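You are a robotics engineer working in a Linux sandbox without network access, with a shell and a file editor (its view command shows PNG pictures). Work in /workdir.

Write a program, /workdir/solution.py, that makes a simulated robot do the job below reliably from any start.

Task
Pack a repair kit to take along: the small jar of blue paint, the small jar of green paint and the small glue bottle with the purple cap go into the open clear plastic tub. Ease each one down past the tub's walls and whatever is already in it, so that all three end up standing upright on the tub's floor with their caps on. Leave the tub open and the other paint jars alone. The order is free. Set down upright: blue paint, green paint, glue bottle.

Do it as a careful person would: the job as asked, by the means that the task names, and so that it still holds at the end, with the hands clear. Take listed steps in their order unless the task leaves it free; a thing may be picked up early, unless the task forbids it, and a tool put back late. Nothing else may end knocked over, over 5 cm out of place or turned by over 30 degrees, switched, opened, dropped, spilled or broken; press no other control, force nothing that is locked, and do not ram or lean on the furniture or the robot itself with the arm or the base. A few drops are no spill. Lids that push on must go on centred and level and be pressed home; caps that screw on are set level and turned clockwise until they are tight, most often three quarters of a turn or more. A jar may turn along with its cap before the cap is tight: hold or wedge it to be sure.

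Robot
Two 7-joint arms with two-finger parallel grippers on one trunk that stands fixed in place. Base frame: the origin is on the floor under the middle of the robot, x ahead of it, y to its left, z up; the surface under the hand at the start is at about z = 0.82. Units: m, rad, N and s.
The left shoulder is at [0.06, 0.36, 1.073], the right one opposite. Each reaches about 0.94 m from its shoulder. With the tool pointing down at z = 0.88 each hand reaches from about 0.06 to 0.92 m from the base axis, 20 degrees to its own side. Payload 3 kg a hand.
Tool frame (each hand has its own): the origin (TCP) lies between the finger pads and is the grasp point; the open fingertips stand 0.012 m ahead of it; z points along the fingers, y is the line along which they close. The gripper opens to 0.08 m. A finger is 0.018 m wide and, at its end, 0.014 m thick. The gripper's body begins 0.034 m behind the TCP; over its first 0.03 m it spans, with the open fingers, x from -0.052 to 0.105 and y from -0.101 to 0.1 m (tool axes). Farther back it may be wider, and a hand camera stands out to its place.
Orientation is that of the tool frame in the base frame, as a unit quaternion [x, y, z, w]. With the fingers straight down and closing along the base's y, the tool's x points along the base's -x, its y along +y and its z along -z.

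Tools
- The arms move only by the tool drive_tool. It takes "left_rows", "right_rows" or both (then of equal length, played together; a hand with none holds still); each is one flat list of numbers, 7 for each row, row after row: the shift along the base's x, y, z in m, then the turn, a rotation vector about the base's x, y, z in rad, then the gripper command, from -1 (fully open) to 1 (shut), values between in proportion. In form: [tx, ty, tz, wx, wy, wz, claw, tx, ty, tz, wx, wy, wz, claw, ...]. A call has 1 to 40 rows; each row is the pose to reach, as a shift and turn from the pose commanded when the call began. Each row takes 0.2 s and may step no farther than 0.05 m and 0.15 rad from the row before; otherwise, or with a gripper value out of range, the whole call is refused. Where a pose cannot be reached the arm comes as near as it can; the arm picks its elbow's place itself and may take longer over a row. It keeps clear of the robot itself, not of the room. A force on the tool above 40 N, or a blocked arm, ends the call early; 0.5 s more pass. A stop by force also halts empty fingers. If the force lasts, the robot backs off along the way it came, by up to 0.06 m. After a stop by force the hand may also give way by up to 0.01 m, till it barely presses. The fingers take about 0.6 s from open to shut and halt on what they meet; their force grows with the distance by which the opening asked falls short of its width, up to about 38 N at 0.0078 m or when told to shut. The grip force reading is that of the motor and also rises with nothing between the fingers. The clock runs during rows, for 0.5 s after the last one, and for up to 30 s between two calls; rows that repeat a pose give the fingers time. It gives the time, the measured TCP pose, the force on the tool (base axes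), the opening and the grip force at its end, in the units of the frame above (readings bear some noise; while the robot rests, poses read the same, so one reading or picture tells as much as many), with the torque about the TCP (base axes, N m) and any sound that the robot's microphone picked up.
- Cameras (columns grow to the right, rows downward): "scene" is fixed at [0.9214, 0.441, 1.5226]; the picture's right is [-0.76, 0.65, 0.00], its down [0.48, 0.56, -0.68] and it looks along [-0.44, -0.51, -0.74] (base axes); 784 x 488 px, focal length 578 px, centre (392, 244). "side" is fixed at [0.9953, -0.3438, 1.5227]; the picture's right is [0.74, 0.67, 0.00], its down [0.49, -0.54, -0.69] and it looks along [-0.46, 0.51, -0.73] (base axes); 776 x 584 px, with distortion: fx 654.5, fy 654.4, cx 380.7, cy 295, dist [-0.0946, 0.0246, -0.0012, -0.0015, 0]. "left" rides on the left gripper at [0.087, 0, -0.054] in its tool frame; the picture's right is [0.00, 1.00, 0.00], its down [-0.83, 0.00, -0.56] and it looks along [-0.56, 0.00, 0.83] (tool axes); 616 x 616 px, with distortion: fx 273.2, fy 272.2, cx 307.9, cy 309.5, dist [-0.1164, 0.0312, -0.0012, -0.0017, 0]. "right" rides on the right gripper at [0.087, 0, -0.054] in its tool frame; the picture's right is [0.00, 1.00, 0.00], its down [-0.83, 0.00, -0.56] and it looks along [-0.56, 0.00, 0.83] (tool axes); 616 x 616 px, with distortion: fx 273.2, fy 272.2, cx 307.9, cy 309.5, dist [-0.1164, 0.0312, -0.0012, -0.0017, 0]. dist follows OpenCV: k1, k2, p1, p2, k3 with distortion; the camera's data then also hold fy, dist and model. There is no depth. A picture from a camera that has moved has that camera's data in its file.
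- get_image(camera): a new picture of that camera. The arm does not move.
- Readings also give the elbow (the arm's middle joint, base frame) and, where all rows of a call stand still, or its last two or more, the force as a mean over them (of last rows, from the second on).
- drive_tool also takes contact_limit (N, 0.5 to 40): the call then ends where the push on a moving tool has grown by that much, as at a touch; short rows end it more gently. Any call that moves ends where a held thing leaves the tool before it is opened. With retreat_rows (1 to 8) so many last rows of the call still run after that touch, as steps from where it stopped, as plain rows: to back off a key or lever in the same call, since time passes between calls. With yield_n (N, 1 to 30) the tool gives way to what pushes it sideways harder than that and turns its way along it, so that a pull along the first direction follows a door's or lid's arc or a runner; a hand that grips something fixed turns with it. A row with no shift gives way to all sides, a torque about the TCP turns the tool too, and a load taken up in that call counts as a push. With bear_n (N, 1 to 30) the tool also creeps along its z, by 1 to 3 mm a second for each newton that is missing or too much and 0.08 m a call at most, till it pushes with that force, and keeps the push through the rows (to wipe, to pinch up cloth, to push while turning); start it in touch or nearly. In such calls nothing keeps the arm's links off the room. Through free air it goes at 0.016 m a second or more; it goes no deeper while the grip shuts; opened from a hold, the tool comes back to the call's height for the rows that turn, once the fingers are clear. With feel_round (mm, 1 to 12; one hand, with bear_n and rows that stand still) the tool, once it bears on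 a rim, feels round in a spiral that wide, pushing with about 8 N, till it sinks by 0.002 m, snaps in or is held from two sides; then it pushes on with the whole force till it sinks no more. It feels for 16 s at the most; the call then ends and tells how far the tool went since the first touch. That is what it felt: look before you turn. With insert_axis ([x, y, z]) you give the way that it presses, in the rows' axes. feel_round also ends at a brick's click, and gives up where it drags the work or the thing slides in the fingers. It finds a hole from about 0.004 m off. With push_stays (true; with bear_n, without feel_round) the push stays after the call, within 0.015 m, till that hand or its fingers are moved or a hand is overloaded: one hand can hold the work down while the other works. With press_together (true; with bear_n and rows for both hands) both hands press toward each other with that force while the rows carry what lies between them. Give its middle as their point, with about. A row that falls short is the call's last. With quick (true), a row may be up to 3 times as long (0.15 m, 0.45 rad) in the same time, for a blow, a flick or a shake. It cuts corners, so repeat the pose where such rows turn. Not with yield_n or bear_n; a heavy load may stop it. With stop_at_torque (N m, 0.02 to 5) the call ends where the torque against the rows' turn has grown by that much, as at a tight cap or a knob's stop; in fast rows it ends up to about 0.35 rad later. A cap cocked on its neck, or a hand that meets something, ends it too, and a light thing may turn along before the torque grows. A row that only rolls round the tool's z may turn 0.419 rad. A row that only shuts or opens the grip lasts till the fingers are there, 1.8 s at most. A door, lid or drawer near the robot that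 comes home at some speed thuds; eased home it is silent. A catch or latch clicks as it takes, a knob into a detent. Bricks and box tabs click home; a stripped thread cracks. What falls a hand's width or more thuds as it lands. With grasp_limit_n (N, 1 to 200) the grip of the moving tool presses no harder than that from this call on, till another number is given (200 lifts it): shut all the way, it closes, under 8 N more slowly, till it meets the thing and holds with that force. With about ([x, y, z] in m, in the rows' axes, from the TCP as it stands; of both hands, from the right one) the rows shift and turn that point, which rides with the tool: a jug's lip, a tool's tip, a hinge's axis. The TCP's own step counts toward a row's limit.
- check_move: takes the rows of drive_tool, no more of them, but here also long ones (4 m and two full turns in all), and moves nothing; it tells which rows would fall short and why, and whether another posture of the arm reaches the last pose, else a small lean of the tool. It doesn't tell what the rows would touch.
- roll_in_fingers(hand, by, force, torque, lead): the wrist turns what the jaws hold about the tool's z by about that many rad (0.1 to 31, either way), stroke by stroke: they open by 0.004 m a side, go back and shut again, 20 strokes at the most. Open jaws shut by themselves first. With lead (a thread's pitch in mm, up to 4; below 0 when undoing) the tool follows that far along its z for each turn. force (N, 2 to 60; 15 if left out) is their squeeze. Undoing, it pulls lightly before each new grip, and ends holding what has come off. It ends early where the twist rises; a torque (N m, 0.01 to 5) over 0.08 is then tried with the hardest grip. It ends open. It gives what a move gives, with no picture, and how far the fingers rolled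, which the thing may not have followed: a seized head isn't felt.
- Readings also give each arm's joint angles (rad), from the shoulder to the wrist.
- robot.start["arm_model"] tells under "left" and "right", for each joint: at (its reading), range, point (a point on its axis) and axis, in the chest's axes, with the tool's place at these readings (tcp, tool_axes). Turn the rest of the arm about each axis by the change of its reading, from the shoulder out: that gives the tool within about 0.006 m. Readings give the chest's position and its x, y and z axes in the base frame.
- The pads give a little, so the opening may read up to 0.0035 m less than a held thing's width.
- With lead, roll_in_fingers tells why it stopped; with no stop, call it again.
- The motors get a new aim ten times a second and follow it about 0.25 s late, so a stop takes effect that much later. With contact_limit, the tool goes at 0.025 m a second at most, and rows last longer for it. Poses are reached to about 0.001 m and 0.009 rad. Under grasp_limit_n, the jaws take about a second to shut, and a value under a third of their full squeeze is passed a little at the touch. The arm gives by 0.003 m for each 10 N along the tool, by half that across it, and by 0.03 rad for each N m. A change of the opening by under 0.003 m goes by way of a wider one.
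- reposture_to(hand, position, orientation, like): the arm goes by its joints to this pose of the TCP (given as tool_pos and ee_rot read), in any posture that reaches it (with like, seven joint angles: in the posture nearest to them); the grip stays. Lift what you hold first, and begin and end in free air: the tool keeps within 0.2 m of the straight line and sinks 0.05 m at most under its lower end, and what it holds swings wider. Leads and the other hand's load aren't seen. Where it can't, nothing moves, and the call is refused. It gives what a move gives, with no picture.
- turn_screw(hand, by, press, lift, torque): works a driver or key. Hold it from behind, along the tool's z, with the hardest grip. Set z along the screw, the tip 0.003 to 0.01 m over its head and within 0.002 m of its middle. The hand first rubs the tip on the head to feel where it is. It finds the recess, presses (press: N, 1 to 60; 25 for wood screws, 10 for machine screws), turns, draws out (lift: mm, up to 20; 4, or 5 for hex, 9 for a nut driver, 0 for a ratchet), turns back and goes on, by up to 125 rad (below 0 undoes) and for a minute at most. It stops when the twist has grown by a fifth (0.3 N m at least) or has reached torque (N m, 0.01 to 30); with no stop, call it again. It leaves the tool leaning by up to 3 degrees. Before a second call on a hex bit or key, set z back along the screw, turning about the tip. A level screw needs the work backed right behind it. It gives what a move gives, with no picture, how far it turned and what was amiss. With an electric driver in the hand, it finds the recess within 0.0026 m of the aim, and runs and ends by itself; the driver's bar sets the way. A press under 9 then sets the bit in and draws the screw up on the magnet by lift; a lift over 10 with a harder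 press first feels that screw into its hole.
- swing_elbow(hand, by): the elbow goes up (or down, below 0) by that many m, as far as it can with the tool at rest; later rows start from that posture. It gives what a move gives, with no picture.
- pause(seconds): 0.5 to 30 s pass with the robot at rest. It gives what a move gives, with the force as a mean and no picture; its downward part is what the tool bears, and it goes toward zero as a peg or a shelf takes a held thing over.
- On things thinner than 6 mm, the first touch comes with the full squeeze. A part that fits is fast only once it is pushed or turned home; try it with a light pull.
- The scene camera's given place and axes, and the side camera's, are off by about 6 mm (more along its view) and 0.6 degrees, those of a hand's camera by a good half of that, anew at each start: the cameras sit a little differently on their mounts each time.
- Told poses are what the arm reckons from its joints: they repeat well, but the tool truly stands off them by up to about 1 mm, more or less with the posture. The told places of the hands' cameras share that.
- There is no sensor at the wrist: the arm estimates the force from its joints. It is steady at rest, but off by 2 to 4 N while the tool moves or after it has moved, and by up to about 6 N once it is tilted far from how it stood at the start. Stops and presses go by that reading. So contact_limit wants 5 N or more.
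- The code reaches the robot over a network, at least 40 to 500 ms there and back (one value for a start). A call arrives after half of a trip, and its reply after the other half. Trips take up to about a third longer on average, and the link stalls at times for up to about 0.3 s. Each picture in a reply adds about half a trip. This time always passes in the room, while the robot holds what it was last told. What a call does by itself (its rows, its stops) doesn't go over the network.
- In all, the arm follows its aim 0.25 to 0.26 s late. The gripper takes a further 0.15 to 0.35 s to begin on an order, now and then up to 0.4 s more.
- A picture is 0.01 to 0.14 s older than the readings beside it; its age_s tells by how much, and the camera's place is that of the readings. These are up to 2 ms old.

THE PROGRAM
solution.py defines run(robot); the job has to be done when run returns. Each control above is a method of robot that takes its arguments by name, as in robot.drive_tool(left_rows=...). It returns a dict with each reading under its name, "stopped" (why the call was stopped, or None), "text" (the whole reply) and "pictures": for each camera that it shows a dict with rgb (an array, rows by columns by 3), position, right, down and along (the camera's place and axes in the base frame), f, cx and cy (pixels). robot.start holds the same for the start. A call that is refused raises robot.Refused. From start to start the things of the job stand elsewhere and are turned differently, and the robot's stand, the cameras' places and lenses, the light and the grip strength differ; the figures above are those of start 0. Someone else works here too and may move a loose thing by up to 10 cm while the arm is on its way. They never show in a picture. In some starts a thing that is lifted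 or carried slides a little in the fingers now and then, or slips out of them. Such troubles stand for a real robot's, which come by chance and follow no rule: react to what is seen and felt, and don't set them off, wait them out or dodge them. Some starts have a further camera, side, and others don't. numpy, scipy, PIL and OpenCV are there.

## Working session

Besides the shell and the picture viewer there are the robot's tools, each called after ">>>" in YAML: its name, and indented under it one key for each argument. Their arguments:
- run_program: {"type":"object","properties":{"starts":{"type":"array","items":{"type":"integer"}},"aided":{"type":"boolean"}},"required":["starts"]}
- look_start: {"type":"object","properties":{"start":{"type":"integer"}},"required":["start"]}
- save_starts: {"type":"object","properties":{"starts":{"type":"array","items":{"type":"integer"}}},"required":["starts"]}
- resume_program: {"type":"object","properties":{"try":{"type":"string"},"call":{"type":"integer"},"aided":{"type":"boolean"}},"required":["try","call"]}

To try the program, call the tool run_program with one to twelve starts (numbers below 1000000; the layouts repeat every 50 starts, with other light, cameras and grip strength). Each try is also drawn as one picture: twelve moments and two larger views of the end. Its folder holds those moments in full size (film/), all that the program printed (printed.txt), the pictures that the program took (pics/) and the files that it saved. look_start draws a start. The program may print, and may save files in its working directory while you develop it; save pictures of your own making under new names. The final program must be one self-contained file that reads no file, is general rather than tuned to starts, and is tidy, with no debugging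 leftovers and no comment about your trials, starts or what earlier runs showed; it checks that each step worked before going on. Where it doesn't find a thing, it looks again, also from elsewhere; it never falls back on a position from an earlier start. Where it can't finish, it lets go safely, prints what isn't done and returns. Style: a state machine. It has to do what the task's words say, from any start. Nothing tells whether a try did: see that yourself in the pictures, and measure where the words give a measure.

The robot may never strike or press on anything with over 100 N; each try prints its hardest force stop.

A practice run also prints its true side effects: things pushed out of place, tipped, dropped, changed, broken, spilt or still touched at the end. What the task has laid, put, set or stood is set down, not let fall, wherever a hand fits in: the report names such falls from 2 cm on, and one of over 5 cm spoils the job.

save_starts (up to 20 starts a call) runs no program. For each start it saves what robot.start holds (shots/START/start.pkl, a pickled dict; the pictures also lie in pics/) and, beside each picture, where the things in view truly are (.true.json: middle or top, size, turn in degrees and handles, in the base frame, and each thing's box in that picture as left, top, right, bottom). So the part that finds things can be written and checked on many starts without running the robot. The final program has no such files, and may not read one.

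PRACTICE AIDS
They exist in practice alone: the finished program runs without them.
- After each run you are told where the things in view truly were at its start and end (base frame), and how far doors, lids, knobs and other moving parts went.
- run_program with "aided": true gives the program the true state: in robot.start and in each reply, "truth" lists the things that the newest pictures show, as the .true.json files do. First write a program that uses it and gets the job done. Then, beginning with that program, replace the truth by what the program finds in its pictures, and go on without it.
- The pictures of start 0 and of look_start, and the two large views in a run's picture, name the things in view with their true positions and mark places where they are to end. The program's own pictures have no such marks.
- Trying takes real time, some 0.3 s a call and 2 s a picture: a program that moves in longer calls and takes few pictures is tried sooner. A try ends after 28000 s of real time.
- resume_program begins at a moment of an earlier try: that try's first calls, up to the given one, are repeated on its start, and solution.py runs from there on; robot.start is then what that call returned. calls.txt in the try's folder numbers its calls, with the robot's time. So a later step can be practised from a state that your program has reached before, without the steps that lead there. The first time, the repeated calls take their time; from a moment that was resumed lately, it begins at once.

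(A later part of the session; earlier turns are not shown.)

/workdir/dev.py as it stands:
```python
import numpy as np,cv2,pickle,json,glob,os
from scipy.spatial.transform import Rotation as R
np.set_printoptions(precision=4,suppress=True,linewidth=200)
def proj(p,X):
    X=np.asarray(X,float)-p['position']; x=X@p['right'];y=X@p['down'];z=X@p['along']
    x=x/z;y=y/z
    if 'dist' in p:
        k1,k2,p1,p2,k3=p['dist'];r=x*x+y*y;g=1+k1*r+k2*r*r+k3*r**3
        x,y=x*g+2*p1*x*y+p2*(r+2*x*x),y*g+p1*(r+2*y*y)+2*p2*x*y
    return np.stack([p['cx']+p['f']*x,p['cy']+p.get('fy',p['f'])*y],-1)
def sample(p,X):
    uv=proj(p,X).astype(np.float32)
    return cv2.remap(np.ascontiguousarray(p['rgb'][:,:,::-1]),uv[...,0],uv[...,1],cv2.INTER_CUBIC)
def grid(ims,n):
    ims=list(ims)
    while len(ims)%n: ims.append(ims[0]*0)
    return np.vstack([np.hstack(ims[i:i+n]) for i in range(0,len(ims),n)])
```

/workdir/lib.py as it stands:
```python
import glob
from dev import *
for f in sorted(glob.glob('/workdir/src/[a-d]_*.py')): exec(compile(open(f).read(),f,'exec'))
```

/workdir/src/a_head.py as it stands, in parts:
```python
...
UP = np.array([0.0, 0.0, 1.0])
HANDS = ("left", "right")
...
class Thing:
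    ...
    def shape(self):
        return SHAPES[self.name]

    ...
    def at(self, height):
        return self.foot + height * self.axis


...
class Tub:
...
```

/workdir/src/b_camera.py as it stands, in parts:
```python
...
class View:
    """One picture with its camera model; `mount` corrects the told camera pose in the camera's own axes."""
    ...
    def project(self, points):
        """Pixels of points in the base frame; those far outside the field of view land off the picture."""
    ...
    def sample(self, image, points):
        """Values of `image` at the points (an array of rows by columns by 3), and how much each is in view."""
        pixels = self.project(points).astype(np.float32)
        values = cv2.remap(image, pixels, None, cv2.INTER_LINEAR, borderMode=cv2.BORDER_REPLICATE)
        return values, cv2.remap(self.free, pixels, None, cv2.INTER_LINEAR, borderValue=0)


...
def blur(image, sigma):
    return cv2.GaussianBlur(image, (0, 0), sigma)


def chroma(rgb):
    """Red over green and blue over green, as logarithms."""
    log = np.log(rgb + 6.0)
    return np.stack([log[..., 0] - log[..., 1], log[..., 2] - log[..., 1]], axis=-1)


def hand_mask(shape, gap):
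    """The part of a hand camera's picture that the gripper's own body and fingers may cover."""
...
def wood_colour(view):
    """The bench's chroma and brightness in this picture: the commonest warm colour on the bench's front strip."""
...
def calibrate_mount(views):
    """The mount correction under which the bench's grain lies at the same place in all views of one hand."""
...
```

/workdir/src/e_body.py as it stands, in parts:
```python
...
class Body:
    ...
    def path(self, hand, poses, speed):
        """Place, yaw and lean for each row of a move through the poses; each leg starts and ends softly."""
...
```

>>> run_program:
  starts: [8,10,1]
  aided: true

```text
start 8: the program ran to its end; ended at 13 s after 7 calls; force stops 0; side effects: pot moss green is still touched; picture: runs/009_start8/film.png
truly, at the start (base frame, m): slate blue paint pot middle [0.75, 0.25, 0.845], turned -90.0 degrees; carry box top [0.655, 0.091, 0.824], turned 36.0 degrees; moss green paint pot middle [0.75, -0.13, 0.845], turned -90.0 degrees; super glue bottle middle [0.71, -0.23, 0.862], turned -90.0 degrees; super glue cap middle [0.71, -0.23, 0.892], turned -90.0 degrees; moss green pot lid middle [0.75, -0.13, 0.868], turned -90.0 degrees; storage tub middle [0.655, 0.091, 0.85], turned 36.0 degrees
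truly, at the end (base frame, m): slate blue paint pot middle [0.75, 0.25, 0.845], turned -90.0 degrees; carry box top [0.655, 0.091, 0.824], turned 36.0 degrees; moss green paint pot middle [0.751, -0.122, 0.846], turned -91.0 degrees; super glue bottle middle [0.71, -0.23, 0.862], turned -90.0 degrees; moss green pot lid middle [0.751, -0.121, 0.868], turned -91.0 degrees; super glue cap middle [0.71, -0.23, 0.892], turned -90.0 degrees; pigment dish middle [0.9, -0.24, 0.826], turned -90.0 degrees; storage tub middle [0.655, 0.091, 0.85], turned 36.0 degrees; brown paint dish middle [0.99, -0.24, 0.826], turned -90.0 degrees; glued barrier post middle [0.98, 0.041, 0.832], turned -100.0 degrees; red paint brush middle [0.98, -0.31, 0.825], turned 0.0 degrees; cutting mat middle [1.015, 0.05, 0.821], turned -90.0 degrees; black pigment brush middle [0.98, -0.345, 0.825], turned 0.0 degrees; glued barrier rail middle [0.99, 0.109, 0.836], turned -106.0 degrees; barrier post middle [1.078, -0.022, 0.832], turned -82.0 degrees; rust paint dish middle [1.08, -0.24, 0.826], turned -90.0 degrees

start 10: the program ran to its end; ended at 212 s after 102 calls; force stops 0; side effects: super glue/cap is still touched; picture: runs/009_start10/film.png
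truly, at the start (base frame, m): slate blue paint pot middle [0.75, 0.25, 0.845], turned -90.0 degrees; carry box top [0.78, 0.104, 0.824], turned 180.0 degrees; moss green paint pot middle [0.75, -0.13, 0.845], turned -90.0 degrees; super glue bottle middle [0.71, -0.23, 0.862], turned -90.0 degrees; yellow ochre pot lid middle [0.71, 0.35, 0.868], turned -90.0 degrees; slate blue pot lid middle [0.75, 0.25, 0.868], turned -90.0 degrees; yellow ochre paint pot middle [0.71, 0.35, 0.845], turned -90.0 degrees; super glue cap middle [0.71, -0.23, 0.892], turned -90.0 degrees; moss green pot lid middle [0.75, -0.13, 0.868], turned -90.0 degrees; storage tub middle [0.78, 0.104, 0.85], turned 180.0 degrees; lid middle [0.73, -0.5, 0.833], turned -90.0 degrees
truly, at the end (base frame, m): slate blue paint pot middle [0.75, 0.25, 0.845], turned -90.0 degrees; carry box top [0.78, 0.104, 0.824], turned 180.0 degrees; moss green paint pot middle [0.75, -0.133, 0.845], turned -88.0 degrees; super glue bottle middle [0.707, -0.231, 0.863], turned -89.0 degrees; moss green pot lid middle [0.75, -0.133, 0.868], turned -88.0 degrees; super glue cap middle [0.705, -0.232, 0.893], turned -89.0 degrees; pigment dish middle [0.9, -0.24, 0.826], turned -90.0 degrees; storage tub middle [0.78, 0.104, 0.85], turned 180.0 degrees; brown paint dish middle [0.99, -0.24, 0.826], turned -90.0 degrees; yellow ochre pot lid middle [0.71, 0.35, 0.868], turned -90.0 degrees; glued barrier post middle [0.98, 0.042, 0.832], turned -100.0 degrees; red paint brush middle [0.98, -0.31, 0.825], turned 0.0 degrees; slate blue pot lid middle [0.75, 0.25, 0.868], turned -90.0 degrees; yellow ochre paint pot middle [0.71, 0.35, 0.845], turned -90.0 degrees; cutting mat middle [1.015, 0.05, 0.821],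 turned -90.0 degrees; black pigment brush middle [0.98, -0.345, 0.825], turned 0.0 degrees

start 1: the program ran to its end; ended at 188 s after 102 calls; force stops 0; side effects: super glue/cap is still touched; picture: runs/009_start1/film.png
truly, at the start (base frame, m): slate blue paint pot middle [0.8, 0.25, 0.845], turned -90.0 degrees; carry box top [0.701, 0.102, 0.824], turned -6.0 degrees; moss green paint pot middle [0.8, -0.13, 0.845], turned -90.0 degrees; super glue bottle middle [0.76, -0.23, 0.862], turned -90.0 degrees; super glue cap middle [0.76, -0.23, 0.892], turned -90.0 degrees; moss green pot lid middle [0.8, -0.13, 0.868], turned -90.0 degrees; storage tub middle [0.701, 0.102, 0.85], turned -6.0 degrees; yellow ochre pot lid middle [0.76, 0.35, 0.868], turned -90.0 degrees; slate blue pot lid middle [0.8, 0.25, 0.868], turned -90.0 degrees; yellow ochre paint pot middle [0.76, 0.35, 0.845], turned -90.0 degrees; lid middle [0.78, -0.5, 0.833], turned -90.0 degrees
truly, at the end (base frame, m): slate blue paint pot middle [0.8, 0.25, 0.845], turned -90.0 degrees; carry box top [0.701, 0.102, 0.824], turned -6.0 degrees; moss green paint pot middle [0.794, -0.148, 0.845], turned -90.0 degrees; super glue bottle middle [0.752, -0.229, 0.864], turned -91.0 degrees; moss green pot lid middle [0.794, -0.148, 0.868], turned -90.0 degrees; super glue cap middle [0.747, -0.228, 0.894], turned -91.0 degrees; pigment dish middle [0.95, -0.24, 0.826], turned -90.0 degrees; brown paint dish middle [1.04, -0.24, 0.826], turned -90.0 degrees; storage tub middle [0.701, 0.102, 0.85], turned -6.0 degrees; red paint brush middle [1.03, -0.31, 0.825], turned 0.0 degrees; glued barrier post middle [1.03, 0.041, 0.832], turned -100.0 degrees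; black pigment brush middle [1.03, -0.345, 0.825], turned 0.0 degrees; cutting mat middle [1.065, 0.05, 0.821], turned -90.0 degrees; scouring sponge middle [0.98, -0.43, 0.836]; barrier post middle [1.134, -0.072, 0.832], turned -104.0 degrees; rust paint dish middle [1.13, -0.24, 0.826], turned -90.0 degrees
```

```bash
cd /workdir && for s in 8 10 1; do echo == $s; cat runs/009_start$s/log.txt | cut -c1-220; done; ls runs/009_start8/pics
```

```text
== 8
12.3 8 0 0.0275 gap 0.0333 10.7 closing moved [0. 0. 0.] opening moved [1. 8. 1.] 3
== 10
12.7 8 0 0.0275 gap 0.0333 9.6 closing moved [0. 0. 0.] opening moved [-1.  0.  0.] 0
20.8 8 8 0.0275 gap 0.0329 9.0 closing moved [ 0. -1.  0.] opening moved [1. 1. 0.] 0
28.8 8 17 0.026 gap 0.0333 9.8 closing moved [ 0. -1.  0.] opening moved [0. 1. 0.] 0
36.9 8 26 0.029 gap 0.0329 9.0 closing moved [ 0. -1.  0.] opening moved [0. 0. 0.] 0
45.4 8 -12 0.0275 gap 0.0333 8.6 closing moved [0. 0. 0.] opening moved [0. 0. 0.] 0
53.5 12 0 0.0275 gap 0.0333 10.0 closing moved [0. 0. 0.] opening moved [0. 0. 0.] 0
62.3 12 8 0.0275 gap 0.0329 9.4 closing moved [0. 0. 0.] opening moved [0. 0. 0.] 0
70.4 12 17 0.026 gap 0.0333 9.4 closing moved [0. 0. 0.] opening moved [0. 0. 0.] 0
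78.7 12 26 0.029 gap 0.0329 9.7 closing moved [0. 0. 0.] opening moved [0. 0. 0.] 0
87.6 12 -12 0.0275 gap 0.0333 9.6 closing moved [0. 0. 0.] opening moved [0. 0. 0.] 0
95.6 16 0 0.0275 gap 0.0333 15.3 closing moved [0. 0. 0.] opening moved [0. 0. 0.] 0
103.5 16 8 0.0275 gap 0.0329 16.1 closing moved [ 0. -1.  0.] opening moved [0. 1. 0.] 0
111.5 16 17 0.026 gap 0.0333 15.5 closing moved [ 0. -1.  0.] opening moved [0. 1. 0.] 0
119.5 16 26 0.029 gap 0.0329 15.5 closing moved [0. 0. 0.] opening moved [0. 0. 0.] 0
128.4 16 -12 0.0275 gap 0.0329 16.0 closing moved [0. 0. 0.] opening moved [0. 0. 0.] 0
136.5 22 0 0.0275 gap 0.0333 19.5 closing moved [0. 0. 0.] opening moved [-1.  0.  0.] 0
145.1 22 8 0.0275 gap 0.0329 18.8 closing moved [0. 0. 0.] opening moved [0. 0. 0.] 0
152.7 22 17 0.026 gap 0.0329 19.6 closing moved [ 0. -1.  0.] opening moved [0. 1. 0.] 0
161.2 22 26 0.029 gap 0.0329 19.2 closing moved [0. 0. 0.] opening moved [0. 0. 0.] 0
170.2 22 -12 0.0275 gap 0.0329 19.2 closing moved [0. 0. 0.] opening moved [-1.  0.  0.] 0
178.3 200 0 0.0275 gap 0.0329 31.9 closing moved [0. 0. 0.] opening moved [0. 0. 0.] 0
186.0 200 8 0.0275 gap 0.0329 32.5 closing moved [ 0. -1.  0.] opening moved [1. 2. 0.] 0
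194.4 200 17 0.026 gap 0.0329 31.7 closing moved [0. 0. 0.] opening moved [ 1. -1.  0.] 0
202.9 200 26 0.029 gap 0.0326 31.9 closing moved [0. 0. 0.] opening moved [ 0. -1.  0.] 0
211.8 200 -12 0.0275 gap 0.0329 31.9 closing moved [0. 0. 0.] opening moved [ 0. -1.  0.] 0
== 1
10.9 8 0 0.0275 gap 0.0333 7.2 closing moved [ 0. -1.  0.] opening moved [-1.  1.  0.] 0
18.5 8 8 0.0275 gap 0.0333 5.7 closing moved [ 0. -1.  0.] opening moved [-1.  0.  0.] 0
26.9 8 17 0.026 gap 0.0333 9.9 closing moved [1. 0. 0.] opening moved [-1. -1.  0.] 0
33.9 8 26 0.029 gap 0.0329 5.8 closing moved [0. 0. 0.] opening moved [-1. -2.  0.] 0
41.9 8 -12 0.0275 gap 0.0333 7.8 closing moved [ 0. -1.  0.] opening moved [-1.  0.  0.] 0
49.2 12 0 0.0275 gap 0.0333 12.6 closing moved [ 0. -1.  0.] opening moved [1. 1. 0.] 0
56.4 12 8 0.0275 gap 0.0329 12.5 closing moved [ 0. -1.  0.] opening moved [0. 0. 0.] 0
63.5 12 17 0.026 gap 0.0333 12.9 closing moved [ 0. -1.  0.] opening moved [-1.  0.  0.] 0
71.1 12 26 0.029 gap 0.0329 13.4 closing moved [1. 0. 0.] opening moved [-1.  0.  0.] 0
78.9 12 -12 0.0275 gap 0.0329 12.8 closing moved [ 0. -1.  0.] opening moved [0. 0. 0.] 0
85.8 16 0 0.0275 gap 0.0333 13.3 closing moved [0. 0. 0.] opening moved [ 0. -1.  0.] 0
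93.7 16 8 0.0275 gap 0.0329 13.3 closing moved [ 0. -1.  0.] opening moved [-1.  0.  0.] 0
101.2 16 17 0.026 gap 0.0333 14.1 closing moved [0. 0. 0.] opening moved [ 0. -1.  0.] 0
108.2 16 26 0.029 gap 0.0329 13.4 closing moved [1. 0. 0.] opening moved [0. 0. 0.] 0
116.6 16 -12 0.0275 gap 0.0333 14.1 closing moved [ 0. -1.  0.] opening moved [0. 0. 0.] 0
123.3 22 0 0.0275 gap 0.0329 21.6 closing moved [ 0. -1.  0.] opening moved [-1.  0.  0.] 0
130.5 22 8 0.0275 gap 0.0329 22.3 closing moved [ 0. -1.  0.] opening moved [0. 1. 0.] 0
137.8 22 17 0.026 gap 0.0329 21.5 closing moved [ 0. -1.  0.] opening moved [-1.  0.  0.] 0
144.8 22 26 0.029 gap 0.0329 22.3 closing moved [ 1. -1.  0.] opening moved [-1.  1.  0.] 0
152.8 22 -12 0.0275 gap 0.0329 21.2 closing moved [ 0. -1.  0.] opening moved [-1.  0.  0.] 0
159.8 200 0 0.0275 gap 0.0329 44.9 closing moved [ 1. -1.  0.] opening moved [0. 1. 0.] 0
166.7 200 8 0.0275 gap 0.0326 44.3 closing moved [ 0. -1.  0.] opening moved [0. 1. 0.] 0
173.2 200 17 0.026 gap 0.0329 44.3 closing moved [ 0. -1.  0.] opening moved [0. 0. 0.] 0
180.2 200 26 0.029 gap 0.0326 44.7 closing moved [0. 0. 0.] opening moved [ 0. -1.  0.] 0
188.3 200 -12 0.0275 gap 0.0326 44.8 closing moved [ 0. -1.  0.] opening moved [0. 0. 0.] 0
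000_left.json
000_left.png
000_right.json
000_right.png
000_scene.json
000_scene.png
000_side.json
000_side.png
002_right.json
002_right.png
009_right.json
009_right.png
```

```bash
cd /workdir && cat runs/009_start8/calls.txt | cut -c1-300; python3 -c "
import cv2
a=cv2.imread('runs/009_start8/pics/009_right.png')
cv2.imwrite('v/a.png',cv2.resize(a[250:550,130:490],None,fx=2.5,fy=2.5,interpolation=cv2.INTER_CUBIC))"
```

```text
1 2.5 s drive_tool
2 2.8 s get_image
3 5.7 s drive_tool
4 8.6 s drive_tool
5 10.3 s drive_tool
6 12.3 s drive_tool
7 12.6 s get_image
```

View /workdir/v/a.png

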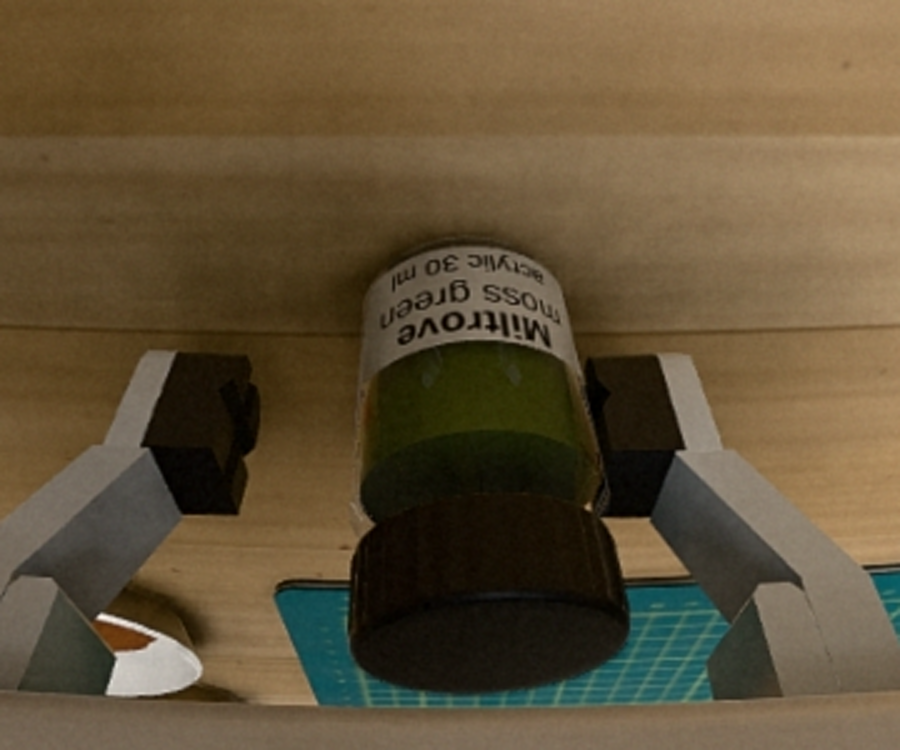

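```bash
cd /workdir
cat > t_view.py <<'EOF'
from dev import *
import sys
out=sys.argv[1]; ims=[]
for spec in sys.argv[2:]:
    run,idx=spec.split(':')
    S=pickle.load(open(f'runs/{run}/shots.pkl','rb'))
    for i in idx.split(','):
        sel=[S[int(i)]] if i.isdigit() else [s for s in S if s[3].startswith(i)][:1]
        for s in sel:
            im=np.ascontiguousarray(s[1]['rgb'][:,:,::-1]); im=cv2.resize(im,(616,616)) if im.shape[0]!=616 else im.copy()
            cv2.putText(im,f'{run} {s[0]} {s[3]}',(5,600),0,.6,(0,255,255),2); ims.append(im[:, :])
cv2.imwrite(out,grid(ims,3))
EOF
python3 t_view.py v/a.png 007_start5:0,3,lost 007_start8:2,lost 007_start10:lost
```

```text
(no output)
```

View /workdir/v/a.png

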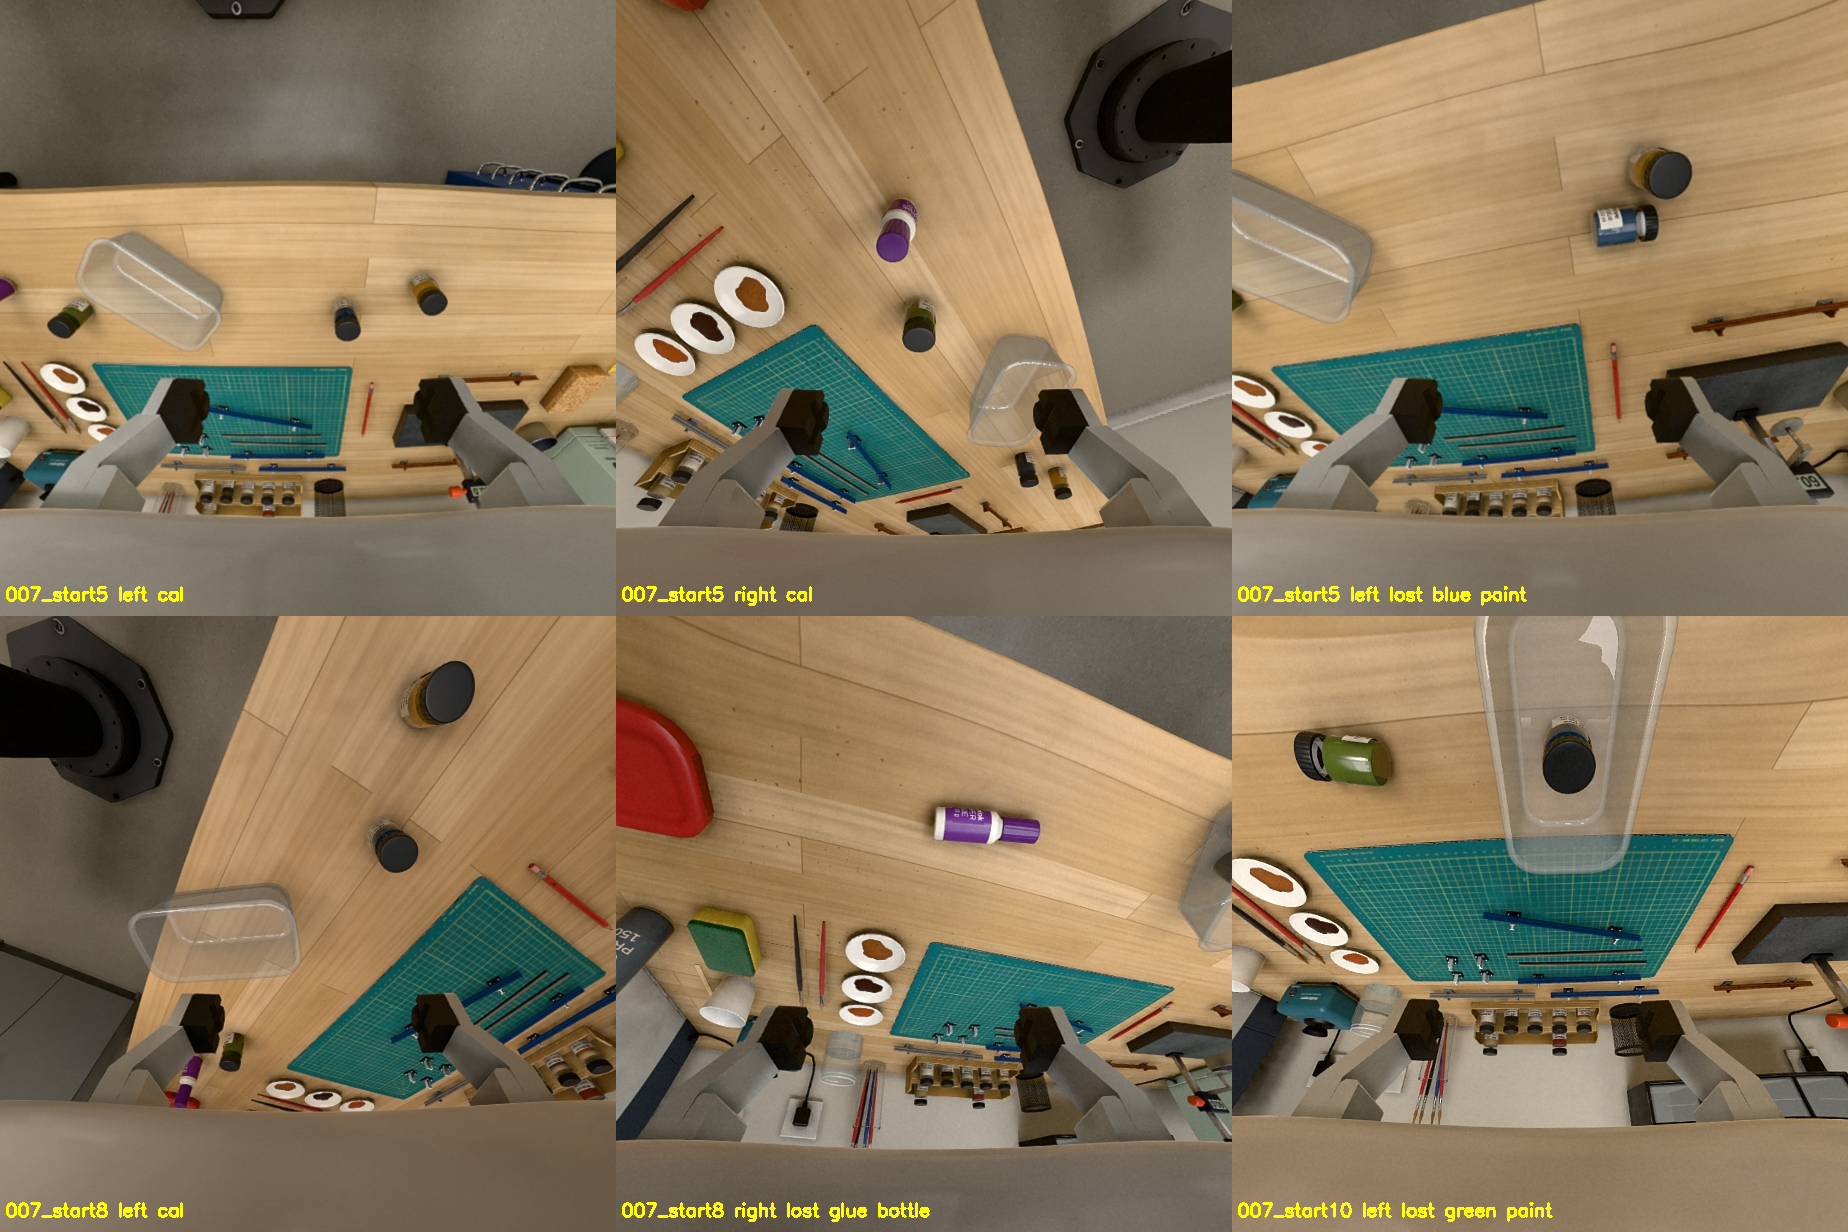

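```bash
cd /workdir && nproc && cat > data.py <<'EOF'
from lib import *
N={'slate blue paint pot':'blue paint','moss green paint pot':'green paint','super glue bottle':'glue bottle','yellow ochre paint pot':'other paint'}
RUNS=sorted(glob.glob('/workdir/runs/00[67]_start*'))
def load(run):
    S=pickle.load(open(run+'/shots.pkl','rb'))
    f=run+'/mounts.pkl'
    if not os.path.exists(f):
        M={h:calibrate_mount([View(s[1],None,hand_mask(s[1]['rgb'].shape,.08)) for s in S if s[0]==h and s[3]=='cal']) for h in HANDS}
        pickle.dump(M,open(f,'wb'))
    M=pickle.load(open(f,'rb'))
    out=[];W={}
    for s in S:
        for t in s[4]:
            if t['name'] in N: W[N[t['name']]]=t
            if t['name']=='storage tub': W['tub']=t
        if s[0] not in HANDS: continue
        v=View(s[1],M[s[0]][0],hand_mask(s[1]['rgb'].shape,s[2][s[0]+'_finger_gap']))
        v.hand,v.tag,v.reading,v.truth,v.raw=s[0],s[3],s[2],dict(W),s[4]
        out.append(v)
    return out,M
def true_thing(v,k):
    t=v.truth[k]; return Thing(k,np.array(t['centre'][:2]+[t['foot_top_z'][0]]),UP)
def true_tub(v):
    t=v.truth['tub']; return Tub(np.array(t['centre'][:2]),np.radians(t['yaw']))
EOF
cat > t_col.py <<'EOF'
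from data import *
for run in RUNS:
    V,M=load(run)
    print(run[-12:],[(M[h][1],round(M[h][2]*1e3,2)) for h in HANDS])
    for tag in('cal','hover'):
      acc={}
      for v in V:
        if not v.tag.startswith(tag): continue
        tint,light=wood_colour(v)
        acc.setdefault('wood',[]).append([*tint,light])
        for k in v.truth:
            if k=='tub':continue
            t=true_thing(v,k)
            e=v.origin-t.foot;d=np.hypot(*e[:2]);el=np.degrees(np.arctan2(e[2],d));e[2]=0;e/=d
            P={'lid' if 'paint' in k else 'cap':t.at(t.shape.height)}
            if 25<el<62 and 'paint' in k and t.foot[2]<.822: P[k[:5]]=t.at(.027)+.016*e
            for n,p in P.items():
                val,seen=v.sample(blur(v.rgb,1),p[None,None])
                if seen[0,0]>.99: acc.setdefault(n,[]).append([*chroma(val[0,0]),val[0,0].max()/light])
      print('   ',tag,' '.join(f"{n}:{np.median(a,0).round(2)}" for n,a in sorted(acc.items())),'lidmax',np.max(acc['lid'],0).round(2))
EOF
time python3 t_col.py
```

```text
2
s/006_start0 [(1358, 0.13), (1485, 0.11)]
    cal blue :[-0.03 -0.01  0.24] cap:[0.85 1.08 0.78] green:[ 0.05 -1.29  0.41] lid:[ 0.04 -0.04  0.31] other:[ 0.42 -1.92  0.79] wood:[  0.21  -0.35 140.25] lidmax [0.09 0.   0.62]
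    hover blue :[ 0.09 -0.09  0.22] cap:[0.95 1.17 0.61] green:[ 0.02 -1.23  0.38] lid:[ 0.06 -0.2   0.16] other:[ 0.41 -1.85  0.73] wood:[  0.19  -0.35 130.54] lidmax [ 0.1  -0.15  0.19]
s/006_start6 [(2432, 0.07), (1910, 0.09)]
    cal blue :[-0.01 -0.07  0.2 ] cap:[0.6  0.81 0.83] green:[ 0.03 -1.31  0.42] lid:[-0.01  0.    0.26] other:[ 0.37 -1.83  0.76] wood:[  0.19  -0.33 153.83] lidmax [0.01 0.03 0.5 ]
    hover blue :[-0.17  0.09  0.19] cap:[0.94 1.06 0.4 ] green:[ 0.04 -1.37  0.41] lid:[ 0.06 -0.25  0.13] wood:[  0.21  -0.36 137.03] lidmax [ 0.12 -0.02  0.25]
s/007_start1 [(1273, 0.08), (1518, 0.18)]
    cal blue :[-0.   -0.13  0.23] cap:[0.7  0.9  0.74] green:[ 0.04 -1.34  0.42] lid:[ 0.04 -0.08  0.29] other:[ 0.41 -1.97  0.79] wood:[  0.21  -0.34 158.82] lidmax [ 0.06 -0.    0.38]
    hover blue :[-0.04  0.04  0.24] cap:[0.85 1.03 0.54] green:[-0.01 -1.68  0.34] lid:[ 0.07 -0.3   0.15] other:[ 0.4  -1.84  0.8 ] wood:[  0.19  -0.34 153.17] lidmax [ 0.08 -0.08  0.21]
/007_start10 [(2175, 0.12), (2068, 0.09)]
    cal blue :[-0.04  0.04  0.2 ] cap:[0.93 1.11 0.75] green:[ 0.06 -1.46  0.43] lid:[ 0.01 -0.01  0.27] other:[ 0.41 -1.87  0.78] wood:[  0.22  -0.34 145.89] lidmax [0.03 0.04 0.46]
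    hover blue :[0.02 0.03 0.21] green:[ 0.02 -1.7   0.34] lid:[ 0.14 -0.13  0.12] other:[ 0.39 -1.83  0.74] wood:[  0.22  -0.37 129.51] lidmax [ 0.19 -0.04  0.17]
/007_start11 [(1054, 0.15), (1588, 0.09)]
    cal blue :[ 0.01 -0.11  0.21] cap:[0.71 0.9  0.77] green:[ 0.07 -1.09  0.42] lid:[ 0.01 -0.04  0.29] other:[ 0.36 -1.95  0.72] wood:[  0.19  -0.33 175.91] lidmax [0.02 0.03 0.4 ]
    hover blue :[-0.07 -0.    0.14] cap:[0.79 0.92 0.48] green:[ 0.03 -1.5   0.35] lid:[ 0.08 -0.13  0.19] other:[ 0.36 -2.01  0.71] wood:[  0.21  -0.31 177.66] lidmax [ 0.13 -0.03  0.51]
/007_start12 [(1911, 0.06), (899, 0.11)]
    cal blue :[-0.17 -0.03  0.19] cap:[0.86 1.04 0.7 ] green:[-0.02 -1.53  0.42] lid:[-0.04 -0.1   0.29] other:[ 0.31 -1.91  0.76] wood:[  0.16  -0.37 129.15] lidmax [ 0.01 -0.01  0.51]
    hover blue :[-0.13 -0.07  0.19] cap:[1.13 1.26 0.47] green:[-0.03 -1.41  0.42] lid:[ 0.01 -0.35  0.18] wood:[  0.2   -0.42 122.83] lidmax [ 0.09 -0.08  0.28]
/007_start13 [(2051, 0.1), (2292, 0.1)]
    cal blue :[-0.08  0.02  0.24] cap:[0.78 1.03 0.73] green:[-0.   -1.1   0.39] lid:[-0.13  0.1   0.36] other:[ 0.31 -1.63  0.67] wood:[  0.15  -0.28 170.53] lidmax [-0.05  0.13  0.5 ]
    hover blue :[-0.23  0.19  0.28] cap:[0.58 0.83 0.77] green:[-0.07 -1.59  0.34] lid:[-0.12  0.05  0.14] other:[ 0.29 -1.57  0.63] wood:[  0.13  -0.27 163.65] lidmax [-0.07  0.12  0.25]
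s/007_start2 [(1506, 0.12), (1753, 0.12)]
    cal blue :[-0.14  0.07  0.22] cap:[0.8  1.06 0.8 ] green:[ 0.01 -1.22  0.43] lid:[-0.03 -0.04  0.31] other:[ 0.39 -1.85  0.77] wood:[  0.18  -0.34 142.71] lidmax [0.01 0.02 0.61]
    hover blue :[-0.21  0.12  0.26] cap:[0.92 1.12 0.45] green:[-0.04 -1.38  0.42] lid:[-0.01 -0.11  0.2 ] wood:[  0.16  -0.34 136.98] lidmax [ 0.09 -0.03  0.46]
s/007_start3 [(1486, 0.08), (905, 0.08)]
    cal blue :[ 0.13 -0.33  0.23] cap:[0.75 0.79 0.78] green:[ 0.09 -1.62  0.46] lid:[ 0.1  -0.21  0.28] other:[ 0.43 -2.08  0.79] wood:[  0.24  -0.45 132.73] lidmax [ 0.14 -0.15  0.53]
    hover blue :[ 0.17 -0.29  0.23] cap:[1.02 1.02 0.51] green:[ 0.08 -1.66  0.42] lid:[ 0.16 -0.54  0.19] other:[ 0.42 -2.07  0.72] wood:[  0.24  -0.47 133.37] lidmax [ 0.18 -0.38  0.2 ]
s/007_start4 [(2749, 0.07), (1474, 0.1)]
    cal blue :[-0.08 -0.01  0.22] cap:[0.78 0.92 0.75] green:[ 0.05 -1.4   0.42] lid:[-0.02 -0.03  0.32] other:[ 0.38 -1.83  0.76] wood:[  0.2   -0.35 153.36] lidmax [0.02 0.   0.62]
    hover blue :[-0.13  0.06  0.2 ] cap:[0.88 1.01 0.58] green:[ 0.05 -1.46  0.45] lid:[ 0.01 -0.08  0.18] other:[ 0.37 -1.96  0.68] wood:[  0.22  -0.37 141.5 ] lidmax [ 0.04 -0.04  0.4 ]
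s/007_start5 [(2211, 0.09), (1208, 0.1)]
    cal blue :[ 0.01 -0.05  0.19] cap:[0.96 1.13 0.73] green:[ 0.05 -1.36  0.43] lid:[ 0.01 -0.04  0.29] other:[ 0.39 -1.97  0.76] wood:[  0.21  -0.35 153.43] lidmax [ 0.03 -0.01  0.47]
    hover blue :[-0.07  0.05  0.23] lid:[ 0.06 -0.19  0.17] other:[ 0.38 -1.91  0.72] wood:[  0.2   -0.36 167.  ] lidmax [ 0.06 -0.09  0.2 ]
s/007_start7 [(1676, 0.08), (876, 0.11)]
    cal blue :[-0.04 -0.07  0.21] cap:[0.85 1.05 0.75] green:[ 0.03 -1.45  0.42] lid:[ 0.   -0.05  0.24] other:[ 0.4  -2.03  0.79] wood:[  0.21  -0.35 149.81] lidmax [0.08 0.02 0.35]
    hover blue :[-0.22  0.07  0.22] cap:[1.08 1.27 0.57] green:[ 0.03 -1.48  0.41] lid:[-0.   -0.27  0.13] other:[ 0.4  -1.92  0.76] wood:[  0.21  -0.35 137.61] lidmax [ 0.08 -0.14  0.16]
s/007_start8 [(1822, 0.07), (1542, 0.11)]
    cal blue :[-0.12  0.04  0.19] cap:[0.99 1.22 0.72] green:[ 0.06 -1.61  0.4 ] lid:[-0.02  0.    0.26] other:[ 0.43 -1.97  0.78] wood:[  0.23  -0.35 130.73] lidmax [0.02 0.07 0.47]
    hover blue :[-0.02  0.02  0.25] cap:[1.03 1.26 0.49] green:[ 0.   -1.68  0.39] lid:[-0.03 -0.01  0.1 ] other:[ 0.42 -1.87  0.82] wood:[  0.2   -0.34 141.51] lidmax [-0.02 -0.01  0.17]
s/007_start9 [(1036, 0.08), (1212, 0.07)]
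    cal blue :[-0.01 -0.07  0.2 ] cap:[0.85 1.03 0.75] green:[ 0.04 -1.43  0.43] lid:[-0.   -0.07  0.23] other:[ 0.38 -1.99  0.76] wood:[  0.2   -0.35 137.22] lidmax [ 0.08 -0.02  0.33]
    hover blue :[-0.12  0.13  0.25] cap:[1.09 1.22 0.41] green:[ 0.03 -1.39  0.31] lid:[ 0.08 -0.23  0.15] other:[ 0.37 -1.98  0.76] wood:[  0.21  -0.37 143.22] lidmax [ 0.1  -0.08  0.48]
real	1m29.606s
user	1m38.716s
sys	0m1.854s
```

```bash
cd /workdir && cat > t_view2.py <<'EOF'
from data import *
ims=[]
for run,tag in(('007_start8','lost glue'),('007_start10','lost green'),('007_start5','lost blue'),('007_start9','gripped glue'),('007_start9','over glue'),('007_start2','over green'),('007_start2','after glue'),('007_start3','hover glue')):
    V,M=load('runs/'+run)
    v=[v for v in V if v.tag.startswith(tag)][0]
    if 'lost' in tag:
        k=v.tag[5:]; print(v.truth[k]); c=v.project(np.array(v.truth[k]['centre'])).astype(int); im=v.rgb[c[1]-75:c[1]+75,c[0]-75:c[0]+75]
    else: im=v.rgb[100:560,78:538]
    ims.append(cv2.resize(im[:,:,::-1],(460,460),interpolation=cv2.INTER_CUBIC).clip(0,255).astype(np.uint8))
cv2.imwrite('v/a.png',grid(ims,4))
EOF
python3 t_view2.py
```

```text
{'name': 'super glue bottle', 'centre': [0.7, -0.177, 0.834], 'size': [0.027, 0.027, 0.085], 'yaw': -170.0, 'tilt': 90, 'foot_top_z': [0.82, 0.847]}
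{'name': 'moss green paint pot', 'centre': [0.778, -0.057, 0.837], 'size': [0.034, 0.034, 0.05], 'yaw': -12.0, 'tilt': 90, 'foot_top_z': [0.813, 0.86]}
{'name': 'slate blue paint pot', 'centre': [0.754, 0.322, 0.837], 'size': [0.034, 0.034, 0.05], 'yaw': -2.0, 'tilt': 90, 'foot_top_z': [0.817, 0.856]}
```

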